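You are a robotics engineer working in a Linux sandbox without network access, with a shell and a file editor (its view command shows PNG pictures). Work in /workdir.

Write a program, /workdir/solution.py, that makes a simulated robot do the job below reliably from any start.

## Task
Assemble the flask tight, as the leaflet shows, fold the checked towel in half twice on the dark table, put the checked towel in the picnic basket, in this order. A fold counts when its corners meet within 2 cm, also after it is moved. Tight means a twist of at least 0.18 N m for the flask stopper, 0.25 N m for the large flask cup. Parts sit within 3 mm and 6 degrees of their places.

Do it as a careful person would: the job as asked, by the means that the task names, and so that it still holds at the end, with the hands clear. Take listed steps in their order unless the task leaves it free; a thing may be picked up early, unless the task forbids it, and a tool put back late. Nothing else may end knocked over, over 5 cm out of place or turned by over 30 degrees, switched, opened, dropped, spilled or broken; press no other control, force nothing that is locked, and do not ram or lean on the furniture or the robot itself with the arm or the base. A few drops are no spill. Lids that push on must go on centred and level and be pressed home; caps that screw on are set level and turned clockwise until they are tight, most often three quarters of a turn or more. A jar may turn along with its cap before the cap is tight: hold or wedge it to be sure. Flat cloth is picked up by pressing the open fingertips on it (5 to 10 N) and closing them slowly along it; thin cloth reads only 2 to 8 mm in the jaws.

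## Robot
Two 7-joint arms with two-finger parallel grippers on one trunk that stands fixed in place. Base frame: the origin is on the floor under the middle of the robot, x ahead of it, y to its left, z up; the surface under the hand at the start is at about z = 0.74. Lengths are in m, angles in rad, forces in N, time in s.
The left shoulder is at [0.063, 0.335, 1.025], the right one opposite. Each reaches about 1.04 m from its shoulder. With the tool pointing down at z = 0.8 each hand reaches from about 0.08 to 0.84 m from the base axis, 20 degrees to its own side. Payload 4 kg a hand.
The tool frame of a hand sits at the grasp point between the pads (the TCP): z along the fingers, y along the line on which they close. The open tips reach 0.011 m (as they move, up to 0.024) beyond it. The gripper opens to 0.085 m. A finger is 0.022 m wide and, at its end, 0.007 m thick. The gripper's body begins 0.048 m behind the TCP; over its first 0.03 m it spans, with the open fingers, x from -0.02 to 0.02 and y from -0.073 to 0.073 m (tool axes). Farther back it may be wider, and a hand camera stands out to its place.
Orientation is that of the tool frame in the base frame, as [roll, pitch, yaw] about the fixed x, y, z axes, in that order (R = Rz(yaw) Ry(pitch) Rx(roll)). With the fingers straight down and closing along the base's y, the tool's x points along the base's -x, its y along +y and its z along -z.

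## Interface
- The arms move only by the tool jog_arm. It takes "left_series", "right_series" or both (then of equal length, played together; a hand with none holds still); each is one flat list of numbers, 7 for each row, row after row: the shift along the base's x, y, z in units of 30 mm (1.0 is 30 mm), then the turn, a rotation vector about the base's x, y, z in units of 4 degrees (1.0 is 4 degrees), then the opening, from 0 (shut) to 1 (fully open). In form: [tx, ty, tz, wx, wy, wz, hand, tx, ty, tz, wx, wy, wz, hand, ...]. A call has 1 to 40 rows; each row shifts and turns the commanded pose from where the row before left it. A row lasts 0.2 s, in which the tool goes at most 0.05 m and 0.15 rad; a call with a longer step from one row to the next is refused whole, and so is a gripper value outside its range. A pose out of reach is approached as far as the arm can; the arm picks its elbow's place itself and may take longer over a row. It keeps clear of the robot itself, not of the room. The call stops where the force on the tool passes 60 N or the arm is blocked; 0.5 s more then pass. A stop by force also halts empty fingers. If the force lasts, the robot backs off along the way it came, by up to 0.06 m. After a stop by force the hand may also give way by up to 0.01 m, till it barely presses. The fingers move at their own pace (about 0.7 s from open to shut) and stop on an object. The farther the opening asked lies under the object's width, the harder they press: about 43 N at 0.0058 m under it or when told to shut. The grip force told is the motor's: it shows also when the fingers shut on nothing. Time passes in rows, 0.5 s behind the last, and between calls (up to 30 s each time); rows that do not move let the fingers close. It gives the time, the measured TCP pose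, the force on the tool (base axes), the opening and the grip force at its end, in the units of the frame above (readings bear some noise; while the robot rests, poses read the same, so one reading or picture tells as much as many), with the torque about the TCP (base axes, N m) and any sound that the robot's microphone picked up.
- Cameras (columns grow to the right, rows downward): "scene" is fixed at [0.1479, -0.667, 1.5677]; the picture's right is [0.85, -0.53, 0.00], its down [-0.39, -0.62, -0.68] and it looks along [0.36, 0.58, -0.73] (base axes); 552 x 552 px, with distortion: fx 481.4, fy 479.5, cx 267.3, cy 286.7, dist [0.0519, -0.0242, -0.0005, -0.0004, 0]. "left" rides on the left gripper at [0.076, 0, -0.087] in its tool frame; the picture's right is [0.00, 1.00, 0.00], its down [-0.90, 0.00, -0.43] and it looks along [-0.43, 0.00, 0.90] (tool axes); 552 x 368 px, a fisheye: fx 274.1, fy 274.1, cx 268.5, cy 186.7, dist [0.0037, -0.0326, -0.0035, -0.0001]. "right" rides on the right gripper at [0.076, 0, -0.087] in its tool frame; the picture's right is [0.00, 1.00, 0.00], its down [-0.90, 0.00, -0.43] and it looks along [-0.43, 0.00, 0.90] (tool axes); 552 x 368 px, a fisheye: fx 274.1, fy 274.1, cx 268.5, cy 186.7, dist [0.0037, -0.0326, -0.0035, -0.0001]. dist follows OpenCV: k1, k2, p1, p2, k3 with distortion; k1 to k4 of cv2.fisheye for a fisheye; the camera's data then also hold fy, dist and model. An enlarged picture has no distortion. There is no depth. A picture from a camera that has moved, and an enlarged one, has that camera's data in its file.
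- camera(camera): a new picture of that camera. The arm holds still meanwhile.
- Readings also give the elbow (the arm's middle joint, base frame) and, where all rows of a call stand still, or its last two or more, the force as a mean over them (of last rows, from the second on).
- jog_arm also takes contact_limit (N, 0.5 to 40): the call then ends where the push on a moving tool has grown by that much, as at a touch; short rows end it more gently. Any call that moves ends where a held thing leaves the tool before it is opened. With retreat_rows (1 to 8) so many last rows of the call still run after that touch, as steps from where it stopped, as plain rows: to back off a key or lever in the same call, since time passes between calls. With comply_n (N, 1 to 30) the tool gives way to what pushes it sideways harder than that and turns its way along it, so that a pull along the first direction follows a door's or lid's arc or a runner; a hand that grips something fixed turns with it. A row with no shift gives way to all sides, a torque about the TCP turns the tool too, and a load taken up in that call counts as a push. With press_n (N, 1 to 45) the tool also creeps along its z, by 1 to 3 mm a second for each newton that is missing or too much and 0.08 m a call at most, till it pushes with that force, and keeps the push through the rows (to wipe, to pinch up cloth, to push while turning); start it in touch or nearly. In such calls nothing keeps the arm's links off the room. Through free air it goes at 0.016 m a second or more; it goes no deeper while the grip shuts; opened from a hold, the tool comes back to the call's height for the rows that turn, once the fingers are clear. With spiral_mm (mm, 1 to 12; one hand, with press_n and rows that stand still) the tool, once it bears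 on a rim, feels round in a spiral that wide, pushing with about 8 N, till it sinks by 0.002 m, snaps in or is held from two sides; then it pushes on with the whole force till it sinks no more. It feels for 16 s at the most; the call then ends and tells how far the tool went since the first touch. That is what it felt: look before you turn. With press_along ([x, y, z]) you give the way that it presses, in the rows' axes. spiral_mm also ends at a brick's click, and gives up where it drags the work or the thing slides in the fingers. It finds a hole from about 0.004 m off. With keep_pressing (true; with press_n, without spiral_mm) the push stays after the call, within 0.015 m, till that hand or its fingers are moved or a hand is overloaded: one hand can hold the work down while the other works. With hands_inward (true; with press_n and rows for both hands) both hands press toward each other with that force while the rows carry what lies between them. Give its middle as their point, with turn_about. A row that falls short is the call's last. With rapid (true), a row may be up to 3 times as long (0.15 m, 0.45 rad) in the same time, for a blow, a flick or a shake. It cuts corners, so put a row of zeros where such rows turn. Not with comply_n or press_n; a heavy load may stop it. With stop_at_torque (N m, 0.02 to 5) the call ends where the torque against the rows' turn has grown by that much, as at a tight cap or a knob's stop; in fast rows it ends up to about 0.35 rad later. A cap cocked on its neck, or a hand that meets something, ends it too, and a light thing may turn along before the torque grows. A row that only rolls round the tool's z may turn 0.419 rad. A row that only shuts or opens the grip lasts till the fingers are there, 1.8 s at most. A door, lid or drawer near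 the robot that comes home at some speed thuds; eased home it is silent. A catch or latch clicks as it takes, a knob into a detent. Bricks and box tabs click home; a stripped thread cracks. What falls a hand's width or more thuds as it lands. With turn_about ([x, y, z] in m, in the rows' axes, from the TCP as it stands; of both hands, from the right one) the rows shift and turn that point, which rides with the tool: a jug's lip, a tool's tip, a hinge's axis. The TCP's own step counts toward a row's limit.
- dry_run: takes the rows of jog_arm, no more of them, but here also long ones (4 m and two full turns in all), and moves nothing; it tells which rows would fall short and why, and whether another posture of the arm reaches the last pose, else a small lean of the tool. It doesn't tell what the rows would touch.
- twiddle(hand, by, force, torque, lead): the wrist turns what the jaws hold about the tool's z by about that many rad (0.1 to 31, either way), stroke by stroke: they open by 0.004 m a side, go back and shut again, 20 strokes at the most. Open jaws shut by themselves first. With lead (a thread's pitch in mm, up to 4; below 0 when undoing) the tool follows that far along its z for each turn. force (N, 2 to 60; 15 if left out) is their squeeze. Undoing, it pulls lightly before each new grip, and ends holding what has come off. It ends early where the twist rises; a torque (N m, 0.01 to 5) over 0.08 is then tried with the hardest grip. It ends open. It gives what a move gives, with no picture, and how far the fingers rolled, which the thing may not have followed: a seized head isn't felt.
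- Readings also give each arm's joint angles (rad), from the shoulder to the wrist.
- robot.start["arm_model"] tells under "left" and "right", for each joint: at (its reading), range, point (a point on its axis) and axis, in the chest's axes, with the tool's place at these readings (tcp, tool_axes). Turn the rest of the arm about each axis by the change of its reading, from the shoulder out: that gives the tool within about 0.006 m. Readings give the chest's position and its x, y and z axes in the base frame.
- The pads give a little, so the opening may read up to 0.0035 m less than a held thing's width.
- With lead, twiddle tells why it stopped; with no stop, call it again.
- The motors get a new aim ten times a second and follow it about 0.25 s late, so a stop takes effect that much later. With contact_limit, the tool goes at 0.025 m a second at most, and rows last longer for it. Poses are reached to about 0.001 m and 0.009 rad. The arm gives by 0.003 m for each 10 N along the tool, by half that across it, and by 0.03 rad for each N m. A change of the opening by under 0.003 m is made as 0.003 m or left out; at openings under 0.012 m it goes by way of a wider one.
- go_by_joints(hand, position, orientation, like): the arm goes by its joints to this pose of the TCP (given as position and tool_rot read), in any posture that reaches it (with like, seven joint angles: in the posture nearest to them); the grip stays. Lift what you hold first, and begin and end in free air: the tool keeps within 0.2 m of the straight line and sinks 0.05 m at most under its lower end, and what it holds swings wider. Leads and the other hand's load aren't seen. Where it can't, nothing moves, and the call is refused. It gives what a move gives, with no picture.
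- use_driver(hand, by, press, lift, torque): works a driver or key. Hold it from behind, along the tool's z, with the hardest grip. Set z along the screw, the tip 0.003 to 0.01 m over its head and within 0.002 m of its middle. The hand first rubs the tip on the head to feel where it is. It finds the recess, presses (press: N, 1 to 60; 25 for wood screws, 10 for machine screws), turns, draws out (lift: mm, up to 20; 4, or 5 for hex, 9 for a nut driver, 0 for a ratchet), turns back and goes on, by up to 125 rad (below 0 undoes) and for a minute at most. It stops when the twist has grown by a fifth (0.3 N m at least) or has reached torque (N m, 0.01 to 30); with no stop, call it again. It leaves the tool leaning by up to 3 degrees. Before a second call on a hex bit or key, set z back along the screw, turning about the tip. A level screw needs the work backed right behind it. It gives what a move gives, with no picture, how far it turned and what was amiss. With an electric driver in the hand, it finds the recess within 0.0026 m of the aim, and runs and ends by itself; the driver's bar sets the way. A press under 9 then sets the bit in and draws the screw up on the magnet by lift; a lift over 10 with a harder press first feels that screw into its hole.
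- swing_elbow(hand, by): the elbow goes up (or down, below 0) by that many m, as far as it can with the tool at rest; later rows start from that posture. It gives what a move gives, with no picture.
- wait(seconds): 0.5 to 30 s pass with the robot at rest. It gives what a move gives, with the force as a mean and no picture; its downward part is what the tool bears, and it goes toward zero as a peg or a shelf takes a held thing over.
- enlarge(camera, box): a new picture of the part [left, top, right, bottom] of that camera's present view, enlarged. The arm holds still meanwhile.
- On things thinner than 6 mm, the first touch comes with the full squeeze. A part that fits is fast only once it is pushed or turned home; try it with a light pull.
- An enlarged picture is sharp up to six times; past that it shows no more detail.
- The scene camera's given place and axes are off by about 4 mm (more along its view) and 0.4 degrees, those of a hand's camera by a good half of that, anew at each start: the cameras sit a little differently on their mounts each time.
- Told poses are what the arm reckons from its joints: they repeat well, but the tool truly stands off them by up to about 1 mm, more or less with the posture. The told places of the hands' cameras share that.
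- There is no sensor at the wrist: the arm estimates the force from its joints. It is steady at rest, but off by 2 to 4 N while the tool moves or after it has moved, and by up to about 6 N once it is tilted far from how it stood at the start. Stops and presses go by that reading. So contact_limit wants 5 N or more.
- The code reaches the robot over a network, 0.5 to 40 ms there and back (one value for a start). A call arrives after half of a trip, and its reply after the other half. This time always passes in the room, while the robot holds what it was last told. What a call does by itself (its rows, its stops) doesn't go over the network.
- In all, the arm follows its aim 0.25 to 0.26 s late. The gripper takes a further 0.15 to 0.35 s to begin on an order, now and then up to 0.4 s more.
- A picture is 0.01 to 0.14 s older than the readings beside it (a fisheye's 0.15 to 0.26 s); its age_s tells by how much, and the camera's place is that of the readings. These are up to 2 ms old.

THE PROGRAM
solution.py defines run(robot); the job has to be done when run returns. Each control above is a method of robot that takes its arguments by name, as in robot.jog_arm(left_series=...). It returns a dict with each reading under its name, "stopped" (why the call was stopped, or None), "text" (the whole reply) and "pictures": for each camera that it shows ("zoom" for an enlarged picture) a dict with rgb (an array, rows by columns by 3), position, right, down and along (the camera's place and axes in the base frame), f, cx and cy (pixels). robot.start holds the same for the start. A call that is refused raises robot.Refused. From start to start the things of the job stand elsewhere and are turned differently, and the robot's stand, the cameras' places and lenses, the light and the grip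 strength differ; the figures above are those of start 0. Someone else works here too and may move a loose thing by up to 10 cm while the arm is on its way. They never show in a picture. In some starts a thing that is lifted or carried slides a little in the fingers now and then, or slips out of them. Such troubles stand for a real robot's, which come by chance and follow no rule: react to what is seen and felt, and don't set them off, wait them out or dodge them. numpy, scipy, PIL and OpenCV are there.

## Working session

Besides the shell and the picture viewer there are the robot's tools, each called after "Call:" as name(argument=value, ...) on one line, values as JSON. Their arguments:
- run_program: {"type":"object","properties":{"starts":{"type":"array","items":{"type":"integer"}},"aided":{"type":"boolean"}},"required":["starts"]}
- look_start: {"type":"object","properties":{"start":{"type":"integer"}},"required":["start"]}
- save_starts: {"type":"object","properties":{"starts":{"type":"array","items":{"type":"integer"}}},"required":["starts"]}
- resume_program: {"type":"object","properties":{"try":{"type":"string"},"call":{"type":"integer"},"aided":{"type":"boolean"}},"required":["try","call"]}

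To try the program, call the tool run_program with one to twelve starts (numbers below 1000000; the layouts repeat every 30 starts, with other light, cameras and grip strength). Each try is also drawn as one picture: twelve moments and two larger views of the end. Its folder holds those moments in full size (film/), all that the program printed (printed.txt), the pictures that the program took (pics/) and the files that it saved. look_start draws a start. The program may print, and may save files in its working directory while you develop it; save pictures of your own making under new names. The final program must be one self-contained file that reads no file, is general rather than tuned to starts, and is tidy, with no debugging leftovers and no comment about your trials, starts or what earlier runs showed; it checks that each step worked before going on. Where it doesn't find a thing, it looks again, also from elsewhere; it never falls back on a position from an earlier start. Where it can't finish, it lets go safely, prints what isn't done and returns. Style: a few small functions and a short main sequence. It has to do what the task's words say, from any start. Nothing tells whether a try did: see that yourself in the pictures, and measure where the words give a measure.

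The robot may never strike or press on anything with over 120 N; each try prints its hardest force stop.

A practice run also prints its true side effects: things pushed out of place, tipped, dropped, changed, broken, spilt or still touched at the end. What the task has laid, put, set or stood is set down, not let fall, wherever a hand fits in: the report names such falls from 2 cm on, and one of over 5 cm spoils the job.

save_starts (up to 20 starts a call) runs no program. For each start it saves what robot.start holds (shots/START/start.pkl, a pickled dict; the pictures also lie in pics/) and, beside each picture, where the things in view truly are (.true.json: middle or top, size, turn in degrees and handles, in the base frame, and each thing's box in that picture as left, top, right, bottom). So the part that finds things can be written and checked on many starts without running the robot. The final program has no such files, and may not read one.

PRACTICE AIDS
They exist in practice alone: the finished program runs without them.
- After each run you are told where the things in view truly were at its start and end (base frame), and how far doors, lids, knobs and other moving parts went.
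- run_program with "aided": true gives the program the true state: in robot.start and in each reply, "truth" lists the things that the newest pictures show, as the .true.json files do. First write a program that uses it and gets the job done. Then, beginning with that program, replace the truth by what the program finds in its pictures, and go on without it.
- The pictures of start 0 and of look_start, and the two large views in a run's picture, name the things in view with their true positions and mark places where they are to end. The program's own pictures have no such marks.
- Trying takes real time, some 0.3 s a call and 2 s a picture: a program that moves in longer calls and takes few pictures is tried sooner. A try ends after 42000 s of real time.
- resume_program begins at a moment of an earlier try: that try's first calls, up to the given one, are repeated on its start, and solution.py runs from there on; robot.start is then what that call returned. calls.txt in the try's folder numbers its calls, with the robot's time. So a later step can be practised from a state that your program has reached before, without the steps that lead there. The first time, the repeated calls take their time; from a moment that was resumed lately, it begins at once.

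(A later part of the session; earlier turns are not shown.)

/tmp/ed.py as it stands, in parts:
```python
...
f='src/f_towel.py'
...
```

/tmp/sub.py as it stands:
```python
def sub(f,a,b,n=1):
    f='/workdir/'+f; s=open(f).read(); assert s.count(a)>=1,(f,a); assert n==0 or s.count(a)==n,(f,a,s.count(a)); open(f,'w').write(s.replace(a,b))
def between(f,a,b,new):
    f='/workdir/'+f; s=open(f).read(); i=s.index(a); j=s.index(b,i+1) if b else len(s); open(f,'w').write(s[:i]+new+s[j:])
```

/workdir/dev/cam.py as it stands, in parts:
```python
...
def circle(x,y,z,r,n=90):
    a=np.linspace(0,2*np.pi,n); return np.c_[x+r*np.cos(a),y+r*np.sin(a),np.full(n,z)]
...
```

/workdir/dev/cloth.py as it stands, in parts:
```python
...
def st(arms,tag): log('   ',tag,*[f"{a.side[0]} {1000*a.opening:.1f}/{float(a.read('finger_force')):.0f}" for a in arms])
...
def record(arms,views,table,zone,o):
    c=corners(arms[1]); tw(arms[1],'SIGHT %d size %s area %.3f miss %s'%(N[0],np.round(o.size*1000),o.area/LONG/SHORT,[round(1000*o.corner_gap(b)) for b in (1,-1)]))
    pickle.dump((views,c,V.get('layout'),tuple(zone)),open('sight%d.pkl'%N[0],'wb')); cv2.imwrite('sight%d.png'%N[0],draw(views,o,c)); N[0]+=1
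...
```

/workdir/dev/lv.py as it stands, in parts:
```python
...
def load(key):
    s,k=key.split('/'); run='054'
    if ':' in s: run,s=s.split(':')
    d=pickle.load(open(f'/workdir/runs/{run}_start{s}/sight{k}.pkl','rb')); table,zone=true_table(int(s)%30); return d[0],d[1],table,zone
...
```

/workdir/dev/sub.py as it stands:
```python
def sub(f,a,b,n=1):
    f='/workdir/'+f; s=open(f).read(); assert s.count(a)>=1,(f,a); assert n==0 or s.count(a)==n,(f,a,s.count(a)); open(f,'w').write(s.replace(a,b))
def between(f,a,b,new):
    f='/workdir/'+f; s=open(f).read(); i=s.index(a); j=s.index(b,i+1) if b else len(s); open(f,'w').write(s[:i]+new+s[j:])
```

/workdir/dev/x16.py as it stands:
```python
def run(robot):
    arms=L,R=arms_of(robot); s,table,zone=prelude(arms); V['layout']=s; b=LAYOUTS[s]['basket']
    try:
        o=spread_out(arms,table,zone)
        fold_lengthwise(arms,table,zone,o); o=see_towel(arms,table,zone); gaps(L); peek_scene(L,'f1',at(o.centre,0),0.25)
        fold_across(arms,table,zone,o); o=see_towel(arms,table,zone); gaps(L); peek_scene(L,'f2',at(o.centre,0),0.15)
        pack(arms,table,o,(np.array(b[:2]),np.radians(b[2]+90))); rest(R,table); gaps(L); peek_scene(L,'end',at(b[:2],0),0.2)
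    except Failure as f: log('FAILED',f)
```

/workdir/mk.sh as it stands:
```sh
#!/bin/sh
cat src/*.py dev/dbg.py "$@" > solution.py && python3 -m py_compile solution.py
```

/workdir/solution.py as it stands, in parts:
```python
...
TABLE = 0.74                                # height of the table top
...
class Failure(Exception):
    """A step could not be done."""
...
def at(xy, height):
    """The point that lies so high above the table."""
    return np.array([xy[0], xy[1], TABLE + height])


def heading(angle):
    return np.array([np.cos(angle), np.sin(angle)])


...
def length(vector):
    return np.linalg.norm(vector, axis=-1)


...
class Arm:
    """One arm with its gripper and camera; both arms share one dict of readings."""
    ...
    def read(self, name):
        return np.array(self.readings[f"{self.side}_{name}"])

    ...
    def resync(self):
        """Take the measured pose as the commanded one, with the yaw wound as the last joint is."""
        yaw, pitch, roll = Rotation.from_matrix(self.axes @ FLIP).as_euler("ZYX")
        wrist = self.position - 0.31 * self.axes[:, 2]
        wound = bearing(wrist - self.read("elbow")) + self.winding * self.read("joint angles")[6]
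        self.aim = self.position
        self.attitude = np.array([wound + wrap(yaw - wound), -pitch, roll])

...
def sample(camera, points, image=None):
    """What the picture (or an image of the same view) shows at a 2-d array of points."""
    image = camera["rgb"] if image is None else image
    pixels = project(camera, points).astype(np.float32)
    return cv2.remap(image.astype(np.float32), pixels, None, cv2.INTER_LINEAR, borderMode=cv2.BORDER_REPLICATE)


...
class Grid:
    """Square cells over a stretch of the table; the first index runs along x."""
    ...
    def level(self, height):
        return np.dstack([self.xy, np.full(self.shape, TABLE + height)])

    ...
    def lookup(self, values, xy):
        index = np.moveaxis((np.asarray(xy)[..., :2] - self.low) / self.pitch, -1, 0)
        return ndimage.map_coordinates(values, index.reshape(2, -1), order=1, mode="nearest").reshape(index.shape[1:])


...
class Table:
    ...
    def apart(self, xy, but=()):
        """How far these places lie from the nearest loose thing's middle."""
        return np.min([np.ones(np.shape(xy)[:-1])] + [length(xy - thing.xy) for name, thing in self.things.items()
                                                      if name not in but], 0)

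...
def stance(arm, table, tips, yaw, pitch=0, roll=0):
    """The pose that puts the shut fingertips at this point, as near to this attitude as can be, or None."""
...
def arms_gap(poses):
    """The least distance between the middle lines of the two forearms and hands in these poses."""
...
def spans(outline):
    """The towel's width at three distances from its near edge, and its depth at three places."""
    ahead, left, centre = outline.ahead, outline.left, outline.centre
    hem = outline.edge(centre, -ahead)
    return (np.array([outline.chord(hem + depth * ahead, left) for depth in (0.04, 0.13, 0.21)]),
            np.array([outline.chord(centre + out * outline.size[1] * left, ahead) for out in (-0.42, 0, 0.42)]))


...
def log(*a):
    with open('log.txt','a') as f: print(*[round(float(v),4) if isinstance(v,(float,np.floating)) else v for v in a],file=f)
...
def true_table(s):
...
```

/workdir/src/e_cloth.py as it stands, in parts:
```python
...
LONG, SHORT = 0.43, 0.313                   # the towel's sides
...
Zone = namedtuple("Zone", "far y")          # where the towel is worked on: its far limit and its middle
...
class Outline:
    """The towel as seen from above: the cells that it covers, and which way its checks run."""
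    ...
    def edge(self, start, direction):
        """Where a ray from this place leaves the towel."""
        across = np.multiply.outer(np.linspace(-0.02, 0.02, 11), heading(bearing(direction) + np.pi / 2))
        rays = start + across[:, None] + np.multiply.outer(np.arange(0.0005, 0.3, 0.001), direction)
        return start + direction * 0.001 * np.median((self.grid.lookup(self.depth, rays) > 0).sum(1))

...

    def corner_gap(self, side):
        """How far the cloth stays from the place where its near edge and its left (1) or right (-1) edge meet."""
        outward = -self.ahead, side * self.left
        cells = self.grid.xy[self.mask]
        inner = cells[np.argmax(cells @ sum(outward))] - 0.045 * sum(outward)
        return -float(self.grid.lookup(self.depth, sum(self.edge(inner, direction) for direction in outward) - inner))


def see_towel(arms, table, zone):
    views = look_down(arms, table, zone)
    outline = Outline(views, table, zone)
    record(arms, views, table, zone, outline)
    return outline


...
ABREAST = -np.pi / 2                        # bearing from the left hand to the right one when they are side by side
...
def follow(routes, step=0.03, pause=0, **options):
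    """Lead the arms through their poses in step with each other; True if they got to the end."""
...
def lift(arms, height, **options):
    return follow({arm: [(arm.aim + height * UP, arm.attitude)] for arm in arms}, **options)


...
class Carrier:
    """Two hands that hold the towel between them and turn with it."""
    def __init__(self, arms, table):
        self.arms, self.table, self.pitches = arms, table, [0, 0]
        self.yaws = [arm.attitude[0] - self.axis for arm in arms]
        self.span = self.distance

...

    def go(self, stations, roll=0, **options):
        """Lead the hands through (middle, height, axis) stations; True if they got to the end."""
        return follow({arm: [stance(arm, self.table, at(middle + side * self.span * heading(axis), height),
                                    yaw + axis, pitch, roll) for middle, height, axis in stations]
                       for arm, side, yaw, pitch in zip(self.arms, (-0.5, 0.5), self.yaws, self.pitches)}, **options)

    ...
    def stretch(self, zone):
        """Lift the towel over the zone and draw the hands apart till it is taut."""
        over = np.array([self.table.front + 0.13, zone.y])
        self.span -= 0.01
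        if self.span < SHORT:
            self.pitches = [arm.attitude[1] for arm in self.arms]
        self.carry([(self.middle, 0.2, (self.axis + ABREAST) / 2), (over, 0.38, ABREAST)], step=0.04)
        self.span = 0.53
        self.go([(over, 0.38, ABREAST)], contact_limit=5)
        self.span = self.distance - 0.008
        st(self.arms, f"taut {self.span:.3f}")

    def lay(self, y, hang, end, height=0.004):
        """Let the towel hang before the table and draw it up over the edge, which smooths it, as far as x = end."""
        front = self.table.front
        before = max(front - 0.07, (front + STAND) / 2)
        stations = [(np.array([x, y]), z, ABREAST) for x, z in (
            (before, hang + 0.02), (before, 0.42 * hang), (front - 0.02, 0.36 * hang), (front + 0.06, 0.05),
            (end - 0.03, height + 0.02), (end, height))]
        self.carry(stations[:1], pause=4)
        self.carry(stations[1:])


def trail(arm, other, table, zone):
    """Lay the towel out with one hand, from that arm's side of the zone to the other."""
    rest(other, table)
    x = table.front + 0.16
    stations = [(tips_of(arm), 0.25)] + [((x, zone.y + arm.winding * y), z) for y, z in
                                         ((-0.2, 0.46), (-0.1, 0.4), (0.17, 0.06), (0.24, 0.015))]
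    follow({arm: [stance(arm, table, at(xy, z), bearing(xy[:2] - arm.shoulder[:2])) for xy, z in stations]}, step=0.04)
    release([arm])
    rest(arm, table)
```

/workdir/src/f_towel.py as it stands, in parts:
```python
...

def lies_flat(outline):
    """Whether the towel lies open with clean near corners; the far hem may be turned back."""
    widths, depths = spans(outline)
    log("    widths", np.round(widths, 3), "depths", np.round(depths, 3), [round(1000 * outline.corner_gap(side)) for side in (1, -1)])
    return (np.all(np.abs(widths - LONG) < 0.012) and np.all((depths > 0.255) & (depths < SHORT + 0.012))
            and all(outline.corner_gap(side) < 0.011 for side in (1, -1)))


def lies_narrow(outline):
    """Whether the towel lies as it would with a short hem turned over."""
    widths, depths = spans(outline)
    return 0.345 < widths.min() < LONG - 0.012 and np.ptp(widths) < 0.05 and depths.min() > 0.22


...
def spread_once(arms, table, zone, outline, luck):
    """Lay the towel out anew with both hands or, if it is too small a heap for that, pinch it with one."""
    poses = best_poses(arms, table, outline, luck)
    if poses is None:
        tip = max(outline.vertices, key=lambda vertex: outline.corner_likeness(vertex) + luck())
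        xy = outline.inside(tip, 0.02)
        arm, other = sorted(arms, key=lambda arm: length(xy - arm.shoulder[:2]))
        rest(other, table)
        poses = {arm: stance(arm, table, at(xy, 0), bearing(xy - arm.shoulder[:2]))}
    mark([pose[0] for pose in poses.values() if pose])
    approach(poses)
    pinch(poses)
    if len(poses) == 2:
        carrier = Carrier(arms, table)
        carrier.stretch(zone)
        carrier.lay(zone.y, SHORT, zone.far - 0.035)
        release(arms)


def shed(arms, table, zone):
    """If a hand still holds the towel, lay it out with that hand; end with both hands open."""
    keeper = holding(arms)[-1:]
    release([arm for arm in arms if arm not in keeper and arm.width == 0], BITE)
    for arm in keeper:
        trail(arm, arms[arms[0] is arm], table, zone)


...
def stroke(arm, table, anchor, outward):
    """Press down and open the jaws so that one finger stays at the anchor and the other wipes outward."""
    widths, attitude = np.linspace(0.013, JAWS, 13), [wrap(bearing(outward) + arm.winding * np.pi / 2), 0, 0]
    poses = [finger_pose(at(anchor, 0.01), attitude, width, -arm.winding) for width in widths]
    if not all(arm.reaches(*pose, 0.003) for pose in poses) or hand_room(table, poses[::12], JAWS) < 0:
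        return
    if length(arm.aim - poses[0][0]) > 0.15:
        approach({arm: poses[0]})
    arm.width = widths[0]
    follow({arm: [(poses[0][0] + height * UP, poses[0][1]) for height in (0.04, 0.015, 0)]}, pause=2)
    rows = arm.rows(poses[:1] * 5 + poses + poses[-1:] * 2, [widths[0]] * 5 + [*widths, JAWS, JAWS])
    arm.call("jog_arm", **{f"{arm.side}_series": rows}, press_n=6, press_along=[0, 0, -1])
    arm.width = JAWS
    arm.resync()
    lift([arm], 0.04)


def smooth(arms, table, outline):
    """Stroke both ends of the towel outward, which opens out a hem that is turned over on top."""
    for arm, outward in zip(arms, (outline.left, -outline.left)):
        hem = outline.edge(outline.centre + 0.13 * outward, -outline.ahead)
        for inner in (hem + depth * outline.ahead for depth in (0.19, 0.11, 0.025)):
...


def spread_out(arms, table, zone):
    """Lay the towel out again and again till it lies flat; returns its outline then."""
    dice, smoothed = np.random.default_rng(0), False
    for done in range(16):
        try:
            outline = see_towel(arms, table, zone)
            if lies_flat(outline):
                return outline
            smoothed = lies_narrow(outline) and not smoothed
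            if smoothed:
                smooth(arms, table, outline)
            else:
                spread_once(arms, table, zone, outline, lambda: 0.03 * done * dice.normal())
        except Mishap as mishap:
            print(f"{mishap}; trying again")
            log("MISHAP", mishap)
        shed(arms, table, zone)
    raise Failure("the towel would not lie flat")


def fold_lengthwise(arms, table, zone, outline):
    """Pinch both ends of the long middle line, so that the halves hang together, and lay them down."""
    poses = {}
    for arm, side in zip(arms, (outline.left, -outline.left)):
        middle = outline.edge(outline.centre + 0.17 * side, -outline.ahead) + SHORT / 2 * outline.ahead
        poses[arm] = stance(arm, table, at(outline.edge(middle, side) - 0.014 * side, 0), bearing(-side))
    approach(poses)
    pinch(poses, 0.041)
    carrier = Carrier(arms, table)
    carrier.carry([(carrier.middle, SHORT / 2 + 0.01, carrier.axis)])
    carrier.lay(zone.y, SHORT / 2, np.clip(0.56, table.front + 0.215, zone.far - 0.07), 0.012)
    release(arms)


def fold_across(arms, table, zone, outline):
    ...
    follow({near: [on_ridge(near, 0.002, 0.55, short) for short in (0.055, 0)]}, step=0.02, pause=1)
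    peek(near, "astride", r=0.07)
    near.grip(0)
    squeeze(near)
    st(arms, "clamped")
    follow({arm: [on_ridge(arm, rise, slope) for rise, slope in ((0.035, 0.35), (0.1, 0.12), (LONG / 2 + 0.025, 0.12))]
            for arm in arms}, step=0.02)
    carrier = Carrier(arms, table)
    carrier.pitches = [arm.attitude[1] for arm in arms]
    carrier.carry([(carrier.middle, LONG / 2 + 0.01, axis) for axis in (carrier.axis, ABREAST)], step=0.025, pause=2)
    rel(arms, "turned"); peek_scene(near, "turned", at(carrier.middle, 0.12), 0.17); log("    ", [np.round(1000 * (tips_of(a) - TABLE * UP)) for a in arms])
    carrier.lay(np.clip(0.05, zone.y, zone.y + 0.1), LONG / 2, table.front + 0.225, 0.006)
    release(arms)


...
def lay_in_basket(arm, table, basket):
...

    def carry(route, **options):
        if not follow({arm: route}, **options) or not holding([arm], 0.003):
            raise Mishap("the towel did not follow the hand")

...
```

View /tmp/m.png

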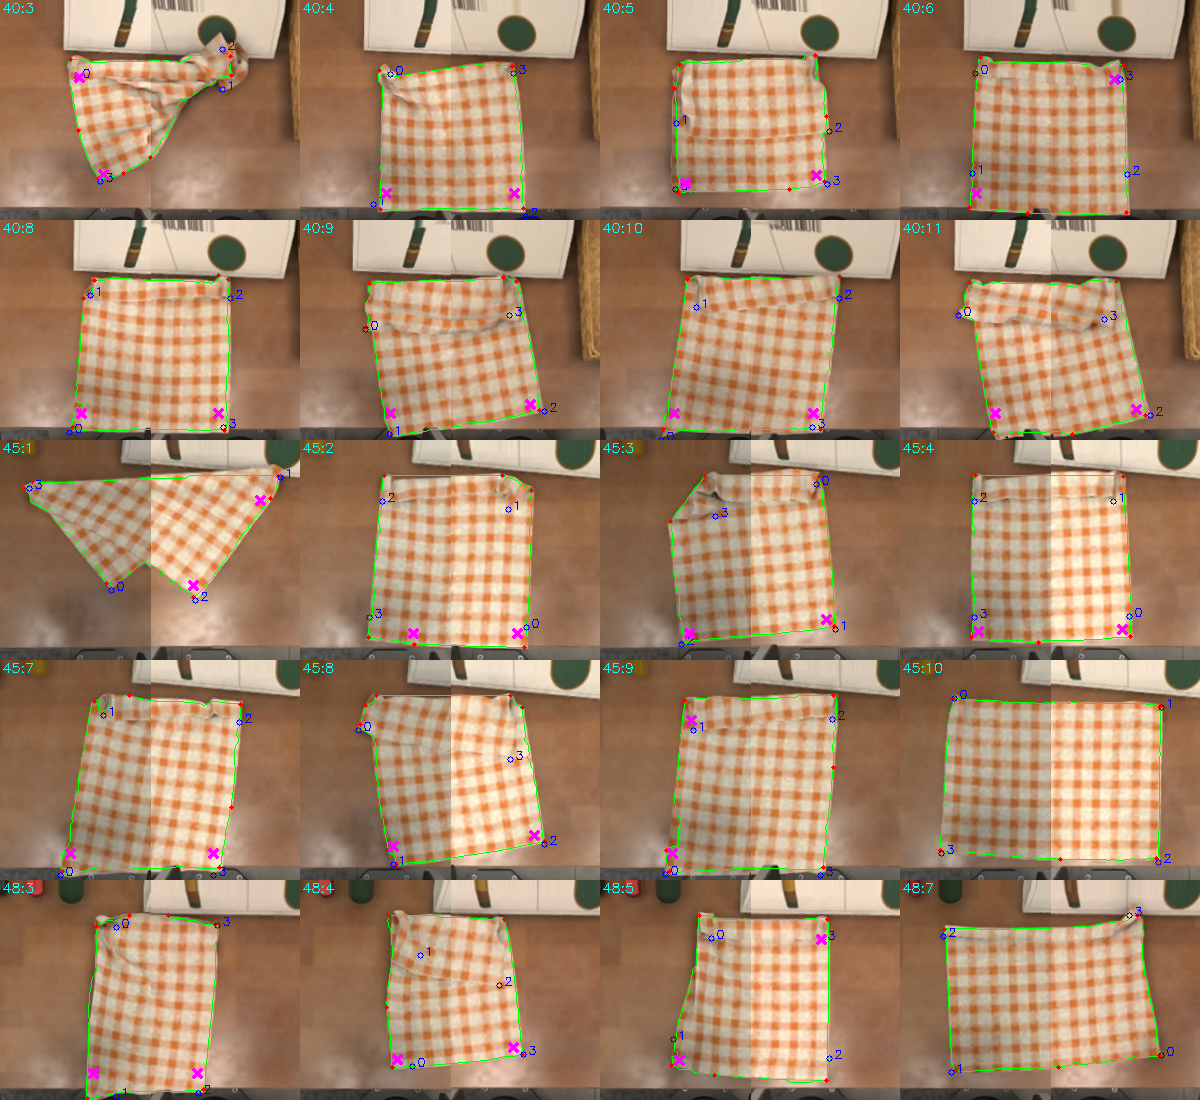

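```bash
cd /workdir && cat dev/lib0.py | head -30; cat > /tmp/side.py <<'E'
import sys; sys.path.insert(0,'/workdir')
exec(open('/workdir/solution.py').read())
def fake(side):
    a=Arm.__new__(Arm); a.side=side; a.winding=-1 if side=='left' else 1; a.shoulder=np.array([0.06,-0.33*a.winding,1.025]); a.width=0; return a
arms=fake('left'),fake('right')
for s in (12,14,13,10,19,1,21,22,29):
  table,zone=true_table(s)
  for span in (0.2,0.28):
   for offs,name in (((np.pi/2,np.pi/2),'along'),):
    row=[]
    for lean in (0,0.25,0.4):
      g=[]
      x=(table.front+zone.far)/2-0.005
      for dy,h,axis in ((-0.15,0.45,-2.3),(-0.27,0.44,-np.pi),(-0.14,0.31,-np.pi),(0,0.17,-np.pi),(0.12,0.05,-np.pi),(0.22,0.01,-np.pi)):
        P={}
        for arm,side,o in zip(arms,(-0.5,0.5),offs):
            yaw=axis+o; d=arm.winding*np.pi/2
            P[arm]=stance(arm,table,at(np.array([x,zone.y+dy])+side*span*heading(axis),h),yaw,lean*np.cos(d-yaw),lean*np.sin(d-yaw))
        g.append('--' if any(p is None for p in P.values()) else '%2d'%(100*arms_gap(P)))
      row.append(' '.join(g))
    print(s,'%.2f %.2f'%(table.front,zone.y),span,name,' | '.join(row))
E
python3 /tmp/side.py
```

```text
import numpy as np, cv2
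from scipy.spatial.transform import Rotation as Rot
np.set_printoptions(precision=4, suppress=True, linewidth=160)
DOWN = np.array([[-1.,0,0],[0,1,0],[0,0,-1]])
def Rz(a): return Rot.from_rotvec([0,0,a]).as_matrix()
def Ry(a): return Rot.from_rotvec([0,a,0]).as_matrix()
def Rx(a): return Rot.from_rotvec([a,0,0]).as_matrix()
class Bot:
    def __init__(s, robot):
        s.r=robot; s.last=dict(robot.start); s.grip={h:min(1,robot.start[h+'_opening']/0.085) for h in('left','right')}
    def upd(s,o):
        s.last.update(o); return o
    def pos(s,h): return np.array(s.last[h+'_position'])
    def rot(s,h): return Rot.from_euler('xyz',s.last[h+'_tool_rot']).as_matrix()
    def rows(s,h,p=None,R=None,g=None,step=0.045,astep=0.14,n=None):
        d=np.zeros(3) if p is None else np.array(p)-s.pos(h)
        w=np.zeros(3) if R is None else Rot.from_matrix(R@s.rot(h).T).as_rotvec()
        if g is not None: s.grip[h]=g
        n=n or int(max(1,np.ceil(np.linalg.norm(d)/step),np.ceil(np.linalg.norm(w)/astep)))
        return np.tile(np.r_[d/n/0.03,np.degrees(w)/n/4,s.grip[h]],(n,1))
    def jog(s,h,rows,**k):
        rows=np.array(rows,float).reshape(-1,7)
        for i in range(0,len(rows),40):
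            o=s.upd(s.r.jog_arm(**{h+'_series':[float(v) for v in rows[i:i+40].ravel()]},**k))
            if o['stopped']: print('   stopped:',o['stopped']); break
        return o
    def move(s,h,p=None,R=None,g=None,step=0.045,astep=0.14,n=None,**k):
        return s.jog(h,s.rows(h,p,R,g,step,astep,n),**k)
    def show(s,h,tag=''):
        L=s.last
12 0.27 0.00 0.2 along 20 15 10 12 14 15 | 25 20 20 20 20 20 | 27 20 22 22 22 22
12 0.27 0.00 0.28 along 28 18 19 15 18 16 | 33 26 27 27 27 26 | 35 27 29 29 28 29
14 0.32 0.01 0.2 along 20 13 13 10 12 14 | 25 21 20 20 20 20 | 28 20 22 22 22 22
14 0.32 0.01 0.28 along 28 20 16 13 15 17 | 32 23 26 26 25 24 | 36 26 28 29 29 29
13 0.37 0.10 0.2 along 20 11  7  8 11 15 | 25 16 19 20 20 19 | 28 20 22 22 22 22
13 0.37 0.10 0.28 along 26 18 16 10  7 15 | 33 21 26 22 19 20 | 34 27 28 29 22 26
10 0.32 0.14 0.2 along 16 13 10  9 13 16 | 24 19 20 20 20 20 | 27 19 22 22 22 22
10 0.32 0.14 0.28 along 24 16 13 12  8 18 | 31 25 25 23  7 21 | 35 28 29 29 10 28
19 0.27 0.00 0.2 along 22 18 14 12 15 16 | 25 18 20 20 20 20 | 27 21 22 22 22 22
19 0.27 0.00 0.28 along 22 18 17 16  4 19 | 33 24 27 27  3 27 | 35 28 29 29 12 29
1 0.27 -0.03 0.2 along 21 16 14 12 14 15 | 25 19 19 20 20 20 | 28 23 22 22 22 22
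1 0.27 -0.03 0.28 along 23 20 17 16 18 19 | 33 26 27 28 27 27 | 36 26 28 29 29 29
21 0.32 -0.18 0.2 along 21 -- 15 11 12 13 | 26 -- 18 20 20 20 | 30 22 20 22 22 22
21 0.32 -0.18 0.28 along 29 -- 18 18 16 17 | 34 -- 28 27 28 27 | 36 27 27 29 29 29
22 0.42 0.00 0.2 along 22 12 11 10  8  9 | 24 16 18 20 20 19 | 26 19 21 22 22 22
22 0.42 0.00 0.28 along 28 -- 14 12  8  9 | 31 22 23 25 22 20 | 36 24 26 28 29 27
29 0.22 0.00 0.2 along 20 16 12 13 15 14 | 24 19 20 20 20 20 | 27 21 22 22 22 22
29 0.22 0.00 0.28 along 28 21 19 17 21 17 | 32 27 28 28 28 26 | 35 26 29 29 29 30
```

```bash
cd /workdir && cat > /tmp/ears.py <<'E'
import sys; sys.path.insert(0,'/workdir')
exec(open('/workdir/solution.py').read())
rows=[]
for s,ks in ((47,(2,3)),(48,(8,9,10)),(50,(4,5,6,7)),(44,(3,4)),(45,(10,))):
  for k in ks:
    views,c,lay,zone=pickle.load(open(f'runs/069_start{s}/sight{k}.pkl','rb')); tiles=[]
    for i,p in enumerate(c):
        v=min(views,key=lambda v:length(v['position'][:2]-p[:2]-[0.1,0]))
        P=Grid(p[:2]-0.05,p[:2]+0.05,0.0008).level(0.004); im=sample(v,P)[::-1,::-1,::-1].astype(np.uint8)[:125,:125].copy()
        cv2.circle(im,(62,62),3,(255,0,0),1); cv2.putText(im,f'{s}:{k} c{i} z{1000*(p[2]-TABLE):.0f}',(2,11),0,0.4,(255,255,0),1); tiles.append(im)
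    rows.append(np.hstack(tiles))
cv2.imwrite('/tmp/m.png',np.vstack([np.hstack(rows[i:i+2]) for i in range(0,len(rows),2)]))
E
python3 /tmp/ears.py
```

```text
(no output)
```

View /tmp/m.png

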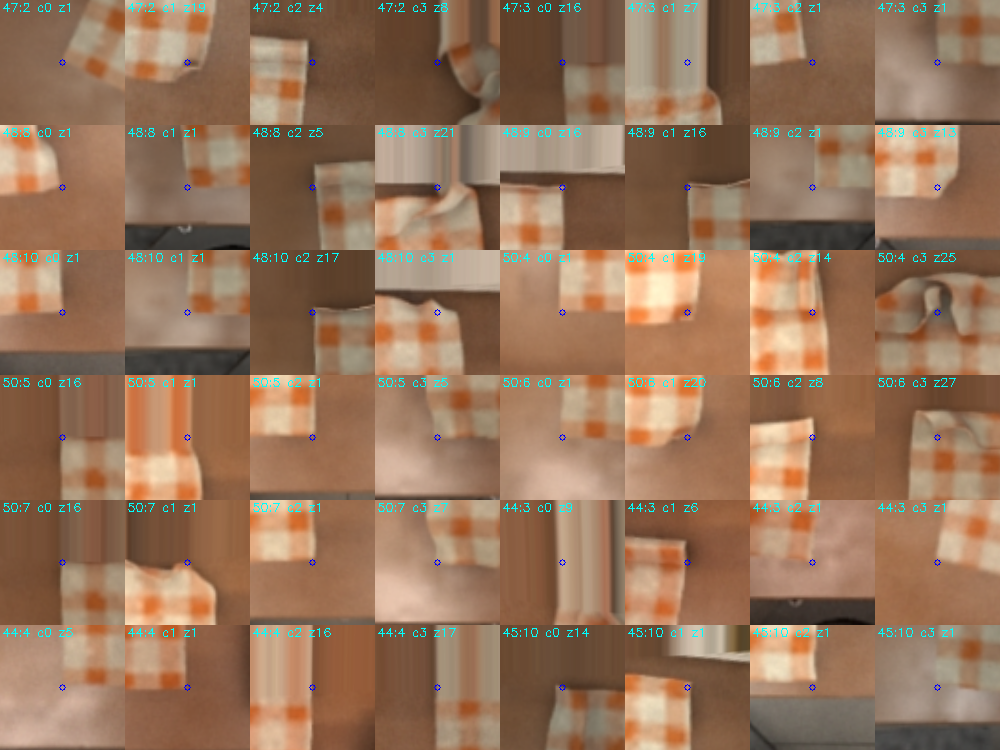

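```bash
cd /workdir && python3 - <<'E'
exec(open('/workdir/dev/sub.py').read())
F='src/e_cloth.py'
between(F,'    def corner_gap(','def see_towel(','''    def corner(self, end, side):
        """Where the near (-1) or far (1) edge meets the left (1) or right (-1) one, and how far the cloth stays from there."""
        outward = end * self.ahead, side * self.left
        cells = self.grid.xy[self.mask]
        inner = cells[np.argmax(cells @ sum(outward))] - 0.045 * sum(outward)
        xy = sum(self.edge(inner, direction) for direction in outward) - inner
        return xy, -float(self.grid.lookup(self.depth, xy))


''')
sub('dev/cloth.py','[round(1000*o.corner_gap(b)) for b in (1,-1)]','[round(1000*o.corner(e,b)[1]) for e in (-1,1) for b in (1,-1)]')
E
./mk.sh dev/layouts.py dev/cloth.py; cat > /tmp/cg.py <<'E'
import sys,glob; sys.path.insert(0,'/workdir')
exec(open('/workdir/solution.py').read())
from multiprocessing import Pool
def one(f):
    views,c,lay,zone=pickle.load(open(f,'rb')); table,_=true_table(lay); zone=Zone(*zone)
    if c is None or np.ptp(c[:,1])<0.38 or np.ptp(c[:,0])<0.22: return
    try: o=Outline(views,table,zone)
    except Failure: return
    w,d=spans(o)
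    if np.abs(w-LONG).max()>0.014 or d.min()<0.25: return
    out=[]
    for e in (-1,1):
        for b in (1,-1):
            xy,g=o.corner(e,b); i=np.argmin(length(c[:,:2]-xy)); v=c[i,:2]-xy
            out.append('g%2.0f(c%d %3.0f %3.0f z%2.0f)'%(1000*g,i,-1000*e*v@o.ahead,-1000*b*v@o.left,1000*(c[i,2]-TABLE)))
    return f[5:].replace('_start',' ').replace('/sight',':')[:-4]+' d %s '%np.round(1000*d).astype(int)+' '.join(out)
with Pool(8) as p:
    for r in p.map(one,sorted(glob.glob('runs/069_*/sight*.pkl')+glob.glob('runs/058_*/sight*.pkl')+glob.glob('runs/054_*/sight*.pkl'))):
        if r: print(r)
E
python3 /tmp/cg.py; nproc
```

```text
054 10:8 d [282 280 264] g 5(c3  -2   4 z 1) g 8(c2  -2   1 z-4) g11(c0  42   4 z 6) g 8(c1  -7  40 z 1)
054 10:9 d [257 268 286] g 3(c0  -5   2 z 2) g22(c1   3  10 z20) g-1(c3   7   1 z11) g 6(c2  53   3 z 3)
054 13:3 d [286 284 282] g 3(c2  -1   1 z 1) g10(c3  -2   7 z 1) g 4(c1  35   6 z 3) g 2(c0  18  -2 z 4)
054 17:5 d [302 314 303] g14(c3  -0   8 z 9) g 6(c2  -1   5 z 5) g13(c0  10  -3 z16) g10(c1  14   2 z16)
054 17:6 d [279 277 272] g 9(c0  -3  -2 z 1) g 6(c1   1  -7 z 1) g 5(c3  17   9 z18) g-3(c2  28  -5 z18)
054 17:7 d [300 314 297] g14(c3   2   9 z14) g 6(c2  -1   2 z11) g 4(c0   4  -4 z17) g 6(c1   8   2 z16)
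054 17:8 d [278 281 279] g12(c0  -3   4 z 1) g 6(c1   0  -7 z 1) g 3(c3  -0  11 z22) g 8(c2  21  -0 z19)
054 17:9 d [304 314 295] g21(c3   8   9 z16) g 6(c2   1  -6 z11) g14(c0  14  -3 z16) g14(c1  12  -5 z16)
054 18:8 d [290 283 278] g11(c3  -3   9 z 1) g 6(c2  -5   3 z13) g 0(c0  36  -2 z 8) g 6(c1  16  -3 z18)
054 18:9 d [264 280 282] g 3(c0  -5  -0 z 5) g 3(c1  -4  -3 z 3) g-4(c3  29   9 z 3) g 5(c2  42  12 z16)
054 22:4 d [308 320 309] g 6(c1  -6   5 z 1) g 5(c0  -3  -2 z 8) g10(c2  10   0 z16) g15(c3  19  -2 z17)
054 22:7 d [266 277 282] g 2(c2  -6   3 z 1) g 4(c3   1  -6 z 1) g 2(c1   3  13 z23) g-2(c0  20  -0 z26)
054 3:2 d [277 280 265] g 4(c0  -3  -3 z 1) g 3(c1  -3  -6 z 1) g-0(c3  40  -4 z18) g-3(c2  20 -11 z10)
054 3:3 d [286 282 279] g 3(c3  -6  -1 z 1) g 4(c2  -4  -6 z 1) g 2(c0  27   2 z 3) g 5(c1  16  -4 z16)
054 5:6 d [308 313 312] g13(c1  -4   7 z 1) g 8(c0   1   5 z 3) g 3(c2   3   1 z 3) g11(c3   4   9 z 1)
054 5:7 d [277 280 274] g 2(c2  -1   4 z 8) g 6(c3  -2  -0 z 8) g 3(c1  36   7 z 5) g 6(c0  11   4 z27)
058 1:7 d [310 314 306] g12(c0  -2   7 z 4) g 5(c1  -4   4 z13) g 6(c3   4   4 z 1) g 1(c2   6  -1 z 9)
058 1:8 d [282 284 280] g 6(c3  -1   4 z 3) g 3(c2  -1  -4 z 1) g 1(c0  33   8 z 9) g 6(c1  20  13 z22)
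058 13:7 d [315 316 313] g 1(c1   3   5 z 8) g11(c0   0   6 z 1) g 5(c2   2   7 z 1) g 6(c3   6  10 z 1)
058 13:9 d [286 282 266] g10(c1  -3  -0 z13) g 8(c0  -0   2 z 4) g 4(c2  16   5 z18) g-2(c3  13  11 z19)
058 20:2 d [266 280 282] g-0(c3  -5  -1 z 1) g 5(c2  -0  -6 z 1) g-1(c0  17  -3 z 3) g 5(c1  10   6 z31)
058 21:5 d [282 284 276] g 9(c3  -6   5 z 1) g 0(c2  -5  -3 z 5) g 2(c0  33   2 z 7) g 6(c1  31   4 z16)
058 25:3 d [310 312 310] g10(c0   1  -4 z 1) g 4(c1  -2   1 z 1) g 5(c3  17   6 z14) g 9(c2   2   2 z 5)
058 7:8 d [273 284 278] g 5(c3  -3   5 z 1) g 7(c2   3  -5 z 4) g 0(c0  15  -1 z 1) g 7(c1  16  13 z25)
069 42:8 d [302 306 294] g 1(c0  -0   0 z 1) g 3(c1  -2   2 z 4) g11(c3  16   6 z15) g 6(c2   0  15 z 1)
069 43:2 d [264 279 276] g-0(c3  -4  -4 z 4) g 5(c2  -1  -3 z 1) g 6(c0  13   7 z18) g 2(c1  28  -3 z 4)
069 44:4 d [310 312 308] g 0(c0  -3  -1 z 5) g 2(c1  -2  -4 z 1) g 5(c3  12   1 z17) g 7(c2  12  -4 z16)
069 45:10 d [314 313 312] g 5(c3   0   2 z 1) g 6(c2  -4  -0 z 1) g 6(c0  -0  10 z14) g 6(c1   8  -0 z 1)
069 46:3 d [275 277 268] g 4(c0   1  -7 z 1) g15(c1   5   2 z17) g 0(c3  25   1 z 3) g 3(c2  17   0 z 4)
069 46:4 d [288 278 281] g 5(c3  -4  -2 z 1) g 4(c2  -0  -2 z 1) g-2(c0  15  -4 z 6) g 4(c1 -18  26 z 1)
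069 47:3 d [286 308 301] g 7(c3   0   3 z 1) g 6(c2   2 -11 z 1) g12(c0  12  -1 z16) g14(c1  -2  26 z 7)
069 48:10 d [309 314 306] g-0(c1  -2  -1 z 1) g 4(c0   1  -3 z 1) g 4(c2   8  -2 z17) g16(c3  15  21 z 1)
069 48:9 d [306 314 302] g 1(c2  -2  -2 z 1) g13(c3   8  16 z13) g 8(c1   8  -2 z16) g 8(c0   7   0 z16)
069 49:3 d [282 280 277] g 3(c0  -3  -1 z 1) g 4(c1  -1  -5 z 3) g-3(c3  33  -0 z 3) g 3(c2  17  -5 z 7)
069 50:5 d [310 318 299] g11(c3   0   7 z 5) g 3(c2  -3  -0 z 1) g15(c0  14   1 z16) g13(c1   2  11 z 1)
069 50:6 d [284 282 281] g 4(c0  -3   0 z 1) g16(c1   6   9 z20) g 1(c3  20  19 z27) g-3(c2  14  -4 z 8)
069 50:7 d [297 314 310] g10(c3   2   7 z 7) g 3(c2  -2  -3 z 1) g13(c0  12  -1 z16) g11(c1  -1  21 z 1)
069 53:3 d [259 282 278] g 7(c3   0   4 z 1) g 9(c2  -0   3 z 1) g 4(c0  17  -4 z 6) g13(c1  19  15 z 3)
2
```

```bash
cd /workdir && python3 - <<'E'
exec(open('/workdir/dev/sub.py').read())
F='src/e_cloth.py'
sub(F,'self.arms, self.table, self.pitches = arms, table, [0, 0]','self.arms, self.table, self.tilts = arms, table, np.zeros((2, 2))')
between(F,'    def go(self, stations','    def carry(','''    def keep_pitches(self):
        self.tilts[:, 0] = [arm.attitude[1] for arm in self.arms]

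    def go(self, stations, **options):
        """Lead the hands through (middle, height, axis) stations; True if they got to the end."""
        return follow({arm: [stance(arm, self.table, at(middle + side * self.span * heading(axis), height),
                                    yaw + axis, *tilt) for middle, height, axis in stations]
                       for arm, side, yaw, tilt in zip(self.arms, (-0.5, 0.5), self.yaws, self.tilts)}, **options)

''')
sub(F,'''            self.pitches = [arm.attitude[1] for arm in self.arms]
''','''            self.keep_pitches()
''')
sub(F,'''        self.carry(stations[1:])

''','''        self.carry(stations[1:])

    def lay_sideways(self, zone, turn):
        """Turn the towel so far and draw it out from right to left, with the hands leaning apart."""
        x, axis = min(self.table.front + 0.18, (self.table.front + zone.far) / 2), ABREAST + turn
        for arm, yaw, tilt in zip(self.arms, self.yaws, self.tilts):
            tilt += [heading(yaw + axis + side) @ [0.2, 0.4 * arm.winding] for side in (0, np.pi / 2)]
        self.carry([(np.array([x - 0.03, zone.y - 0.1]), 0.47, axis - turn / 2), (np.array([x, zone.y - 0.25]), 0.47, axis)], pause=3)
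        self.carry([(np.array([x, zone.y + y]), z, axis) for y, z in ((-0.13, 0.3), (0, 0.17), (0.12, 0.05), (0.22, 0.008))])

''')
F='src/f_towel.py'
sub(F,'    carrier.pitches = [arm.attitude[1] for arm in arms]\n','    carrier.keep_pitches()\n')
sub(F,'''        carrier.stretch(zone)
        carrier.lay(zone.y, SHORT, zone.far - 0.035)
''','''        behind = np.sign(heading(carrier.axis + np.pi / 2) @ (outline.centre - carrier.middle))
        carrier.stretch(zone)
        if carrier.span > SHORT:
            carrier.lay(zone.y, SHORT, zone.far - 0.035)
        else:
            carrier.lay_sideways(zone, -behind * np.pi / 2)
''')
between(F,'def lies_flat(','def lies_narrow(','''def lies_open(outline):
    """Whether the towel shows its whole length and breadth, but for a far hem that may be turned back."""
    widths, depths = spans(outline)
    log("    widths", np.round(widths, 3), "depths", np.round(depths, 3))
    return np.all(np.abs(widths - LONG) < 0.012) and np.all((depths > 0.255) & (depths < SHORT + 0.012))


def corners_clean(outline, slack):
    """Whether no corner is turned in. Those of a far hem that is turned back get smoothed in the first fold."""
    ends = (-1, 1) if spans(outline)[1][1] > SHORT - 0.018 else (-1,)
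    return all(outline.corner(end, side)[1] < slack for end in ends for side in (1, -1))


''')
between(F,'def spread_out(','def fold_lengthwise(','''def open_corners(arms, table, outline):
    """Stroke those near corners outward that may be turned up; True if there were any."""
    turned = [(arm, -arm.winding) for arm in arms if outline.corner(-1, -arm.winding)[1] > 0.008]
    for arm, side in turned:
        outward = (side * outline.left - outline.ahead) / np.sqrt(2)
        stroke(arm, table, outline.corner(-1, side)[0] - 0.06 * outward, outward)
    return bool(turned)


def spread_out(arms, table, zone):
    """Lay the towel out again and again till it lies flat; returns its outline then."""
    dice, stroked = np.random.default_rng(0), False
    for done in range(18):
        try:
            outline = see_towel(arms, table, zone)
            is_open = lies_open(outline)
            if is_open and not stroked and open_corners(arms, table, outline):
                stroked = True
            elif is_open and corners_clean(outline, 0.009 + 0.0004 * done):
                return outline
            elif not stroked and lies_narrow(outline):
                smooth(arms, table, outline)
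                stroked = True
            else:
                stroked = False
                spread_once(arms, table, zone, outline, lambda: 0.03 * done * dice.normal())
        except Mishap as mishap:
            print(f"{mishap}; trying again")
            log("MISHAP", mishap)
        shed(arms, table, zone)
    raise Failure("the towel would not lie flat")


''')
sub(F,'''    arm.resync()
    lift([arm], 0.04)
''','''    arm.resync()
    st([arm], "stroked")
    lift([arm], 0.04)
''')
E
./mk.sh dev/layouts.py dev/cloth.py; cat > /tmp/side.py <<'E'
import sys; sys.path.insert(0,'/workdir')
exec(open('/workdir/solution.py').read())
def fake(side):
    a=Arm.__new__(Arm); a.side=side; a.winding=-1 if side=='left' else 1; a.shoulder=np.array([0.06,-0.33*a.winding,1.025]); a.width=0; return a
arms=fake('left'),fake('right')
G=[]
def carry(self,stations,**k):
    for middle,h,axis in stations:
        P={arm:stance(arm,self.table,at(middle+side*self.span*heading(axis),h),yaw+axis,*tilt) for arm,side,yaw,tilt in zip(self.arms,(-0.5,0.5),self.yaws,self.tilts)}
        G.append('--' if any(p is None for p in P.values()) else '%2d'%(100*arms_gap(P)))
Carrier.carry=carry
for s in (12,14,13,10,19,21,22,29):
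  table,zone=true_table(s)
  for span in (0.2,0.29):
    row=[]
    for offs,p in (((np.pi/2,np.pi/2),0),((0,np.pi),0.35)):
      for turn in (-np.pi/2,np.pi/2):
        c=Carrier.__new__(Carrier); c.arms,c.table,c.tilts,c.yaws,c.span=arms,table,np.array([[p,0.],[p,0.]]),offs,span
        G.clear(); c.lay_sideways(zone,turn); row.append(' '.join(G))
    print(s,'%.2f %.2f'%(table.front,zone.y),span,' | '.join(row))
E
python3 /tmp/side.py
```

```text
12 0.27 0.00 0.2 22 22 22 22 21 21 | 22 19 22 22 21 21 | 29 29 29 28 27 22 | 29 10 23 28 24 24
12 0.27 0.00 0.29 30 30 30 30 25 28 | 30 18 29 30 24 23 | 37 35 38 36 31 29 | 37 13 25 36 33 31
14 0.32 0.01 0.2 22 22 22 22 21 22 | 22 19 22 22 21 21 | 29 27 29 26 25 23 | 29  6 22 27 25 24
14 0.32 0.01 0.29 30 27 30 30 30 30 | 30 16 28 30 29 28 | 37 35 36 31 27 33 | 37 11 19 34 33 32
13 0.37 0.10 0.2 22 20 22 22 22 22 | 22 22 22 22 22 22 | 29 25 26 23 25 25 | 29 14 25 28 25 25
13 0.37 0.10 0.29 30 26 30 30 17 26 | 30 20 30 30 18 18 | 37 33 31 24 31 28 | 37 14 27 35 33 33
10 0.32 0.14 0.2 22 20 22 22 22 21 | 22 22 22 22 22 22 | 29 27 26 26 28 25 | 29 17 28 27 25 27
10 0.32 0.14 0.29 30 29 30 30 14 28 | 30 23 30 30 11 27 | 37 34 31 28 -- 35 | 37 18 31 34 30 32
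19 0.27 0.00 0.2 22 20 22 22 21 21 | 22 19 22 22 20 19 | 29 27 29 27 24 24 | 29  8 24 27 26 24
19 0.27 0.00 0.29 30 28 30 30  7 28 | 30 17 29 30  4 27 | 37 37 38 35 32 30 | 37  8 26 36 29 28
21 0.32 -0.18 0.2 22 23 23 22 21 21 | 23 18 20 22 21 20 | 29 28 27 28 26 24 | 29  9 14 23 26 26
21 0.32 -0.18 0.29 31 30 28 30 29 28 | 30 12 19 29 29 27 | 38 31 35 35 32 28 | 31  7 16 25 29 30
22 0.42 0.00 0.2 23 19 20 22 22 22 | 23 20 22 22 22 22 | 28 25 25 23 19 25 | 29 11 15 23 24 23
22 0.42 0.00 0.29 31 24 27 30 30 30 | 30 20 25 30 30 29 | 38 32 32 29 18 25 | 38 10 17 26 31 31
29 0.22 0.00 0.2 22 23 22 22 20 19 | 22 21 22 22 19 17 | 29 28 29 28 25 22 | 29 11 25 28 25 22
29 0.22 0.00 0.29 30 29 30 30 28 28 | 30 21 29 30 26 23 | 37 37 37 36 33 32 | 37 12 27 37 34 29
```

```bash
cd /workdir && for v in "0.35, 0.45" "0.3, 0.55"; do sed -i "s/@ \[[0-9.]*, [0-9.]* \* arm.winding\] for side/@ [$v * arm.winding] for side/" src/e_cloth.py; ./mk.sh dev/layouts.py dev/cloth.py; echo $v; python3 /tmp/side.py; done
```

```text
0.35, 0.45
12 0.27 0.00 0.2 22 21 22 21 19 21 | 22 21 22 21 20 20 | 29 28 29 28 21 23 | 29 11 24 27 25 29
12 0.27 0.00 0.29 30 26 30 31 19 26 | 30 21 29 29 21 23 | 37 36 37 35 31 30 | 37 12 29 36 34 37
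14 0.32 0.01 0.2 22 20 22 21 21 21 | 22 21 22 21 20 20 | 29 28 29 25 21 23 | 29 10 25 27 24 28
14 0.32 0.01 0.29 30 27 30 29 28 27 | 30 19 30 29 27 29 | 37 36 36 34 28 35 | 37 14 23 33 33 37
13 0.37 0.10 0.2 22 20 22 22 21 22 | 22 22 22 22 21 21 | 29 27 27 24 22 24 | 29 17 25 26 25 26
13 0.37 0.10 0.29 30 26 30 30 19 28 | 30 22 30 30 19 18 | 37 33 31 26 33 32 | 37 14 30 33 34 33
10 0.32 0.14 0.2 22 22 22 22 21 20 | 22 22 22 22 20 21 | 29 29 27 23 25 23 | 29 21 27 26 29 29
10 0.32 0.14 0.29 30 30 30 29 17 27 | 30 25 30 29 11 27 | 37 35 30 31 -- 34 | 37 21 34 33 34 35
19 0.27 0.00 0.2 22 22 22 21 21 21 | 22 20 22 21 20 21 | 29 28 29 27 23 25 | 29 14 24 27 25 27
19 0.27 0.00 0.29 30 28 30 29  8 26 | 30 20 29 29  3 24 | 37 38 36 36 31 30 | 37 12 30 36 34 34
21 0.32 -0.18 0.2 23 23 20 22 20 22 | 22 18 21 22 20 19 | 29 28 28 26 24 24 | 29  7 19 21 24 26
21 0.32 -0.18 0.29 30 30 28 29 27 28 | 30 13 22 30 27 25 | 38 35 36 34 32 30 | 34  8 19 28 29 30
22 0.42 0.00 0.2 22 20 22 22 21 21 | 22 21 22 22 21 21 | 29 27 27 24 20 24 | 29 11 20 24 25 25
22 0.42 0.00 0.29 30 24 28 30 28 29 | 30 17 27 30 28 28 | 38 32 33 28 21 27 | 37 12 21 28 30 32
29 0.22 0.00 0.2 22 20 22 23 20 20 | 22 21 21 21 19 18 | 29 29 29 27 24 21 | 29 14 25 27 25 21
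29 0.22 0.00 0.29 30 28 30 28 25 27 | 30 20 28 28 26 22 | 37 36 36 35 32 32 | 37 13 31 35 37 42
0.3, 0.55
12 0.27 0.00 0.2 23 22 23 22 21 21 | 23 22 23 22 21 22 | 29 29 29 25 24 20 | 29 19 25 25 24 30
12 0.27 0.00 0.29 31 30 31 30 25 28 | 31 22 31 30 25 26 | 38 38 38 34 31 32 | 38 14 30 35 34 37
14 0.32 0.01 0.2 23 22 23 23 21 22 | 23 23 23 23 21 23 | 29 30 29 23 25 21 | 29 18 24 27 25 28
14 0.32 0.01 0.29 31 28 31 30 28 29 | 31 21 31 31 28 29 | 38 36 37 33 28 30 | 38 17 28 34 33 36
13 0.37 0.10 0.2 23 22 23 23 22 22 | 23 23 23 23 22 23 | 29 28 27 24 27 23 | 29 14 26 27 27 27
13 0.37 0.10 0.29 31 30 31 30 18 28 | 31 25 31 31 19 21 | 38 34 32 29 31 29 | 38 21 29 35 36 35
10 0.32 0.14 0.2 23 23 23 22 22 22 | 23 23 23 23 22 23 | 29 28 25 21 24 24 | 29 21 26 27 28 28
10 0.32 0.14 0.29 31 31 31 30 18 28 | 31 28 31 30 12 29 | 38 34 32 29 -- 34 | 38 22 34 34 35 34
19 0.27 0.00 0.2 23 22 23 22 19 20 | 23 22 23 22 20 23 | 29 29 29 26 22 21 | 29 19 24 26 24 29
19 0.27 0.00 0.29 31 30 31 30  6 27 | 31 23 30 30  9 26 | 38 37 37 35 33 28 | 38 15 30 35 31 34
21 0.32 -0.18 0.2 24 24 23 23 21 19 | 23 18 23 23 21 19 | 29 27 29 28 24 24 | 29 12 21 24 23 24
21 0.32 -0.18 0.29 31 30 29 30 28 27 | 31 15 25 30 28 26 | 38 35 37 35 31 28 | 34  7 22 26 30 31
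22 0.42 0.00 0.2 24 21 23 23 22 22 | 23 21 23 23 22 22 | 29 28 27 24 20 22 | 29 16 21 24 25 27
22 0.42 0.00 0.29 32 26 31 31 30 29 | 31 21 30 31 30 30 | 38 34 34 28 19 30 | 38 14 18 29 31 33
29 0.22 0.00 0.2 23 23 23 22 21 21 | 23 21 23 22 20 18 | 29 30 29 28 24 20 | 29 15 24 28 25 22
29 0.22 0.00 0.29 32 29 31 29 27 27 | 31 22 30 29 26 24 | 38 36 37 34 32 30 | 38 18 31 34 37 42
```

```bash
cd /workdir && python3 - <<'E'
exec(open('/workdir/dev/sub.py').read())
F='src/e_cloth.py'
sub(F,'[0.3, 0.55 * arm.winding]','[0.3, 0.5 * arm.winding]')
sub(F,'x, axis = min(self.table.front + 0.18, (self.table.front + zone.far) / 2), ABREAST + turn','x, axis = min(self.table.front + 0.18, zone.far - 0.035 - self.span / 2), ABREAST + turn')
F='src/f_towel.py'
sub(F,'''        behind = np.sign(heading(carrier.axis + np.pi / 2) @ (outline.centre - carrier.middle))
''','''        by_far_hem = heading(carrier.axis + np.pi / 2) @ (outline.centre - carrier.middle) < 0
''')
sub(F,'carrier.lay_sideways(zone, -behind * np.pi / 2)','carrier.lay_sideways(zone, np.pi / 2 if by_far_hem and np.ptp(carrier.yaws) < 1 else -np.pi / 2)')
E
./mk.sh dev/layouts.py dev/cloth.py; python3 /tmp/side.py | grep -E "^(10|19|13|22)"; ./mk.sh dev/layouts.py dev/cloth.py dev/x16.py; python3 -m pyflakes solution.py 2>/dev/null | head
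```

```text
13 0.37 0.10 0.2 22 22 22 22 22 22 | 22 22 22 22 22 22 | 29 27 26 25 25 22 | 29 16 25 27 26 28
13 0.37 0.10 0.29 30 29 30 30 30 29 | 30 24 30 30 29 28 | 38 33 34 28 33 32 | 38 17 28 35 33 36
10 0.32 0.14 0.2 22 22 22 22 22 22 | 22 22 22 22 22 22 | 29 28 27 23 24 25 | 29 18 26 27 28 28
10 0.32 0.14 0.29 30 30 30 29 28 28 | 30 27 30 29 29 29 | 38 36 34 32 33 34 | 38 19 35 34 37 36
19 0.27 0.00 0.2 22 22 22 22 21 20 | 22 22 22 22 20 21 | 29 29 29 26 24 22 | 29 16 24 26 24 28
19 0.27 0.00 0.29 30 29 30 30 20 27 | 30 21 30 29 22 27 | 38 36 37 36 32 32 | 38 16 31 36 34 36
22 0.42 0.00 0.2 22 21 22 22 22 22 | 22 23 22 22 22 22 | 29 26 26 24 19 24 | 29 14 18 24 24 25
22 0.42 0.00 0.29 30 25 29 30 29 29 | 30 19 29 30 29 29 | 38 34 33 29 22 28 | 38 12 20 29 31 31
```

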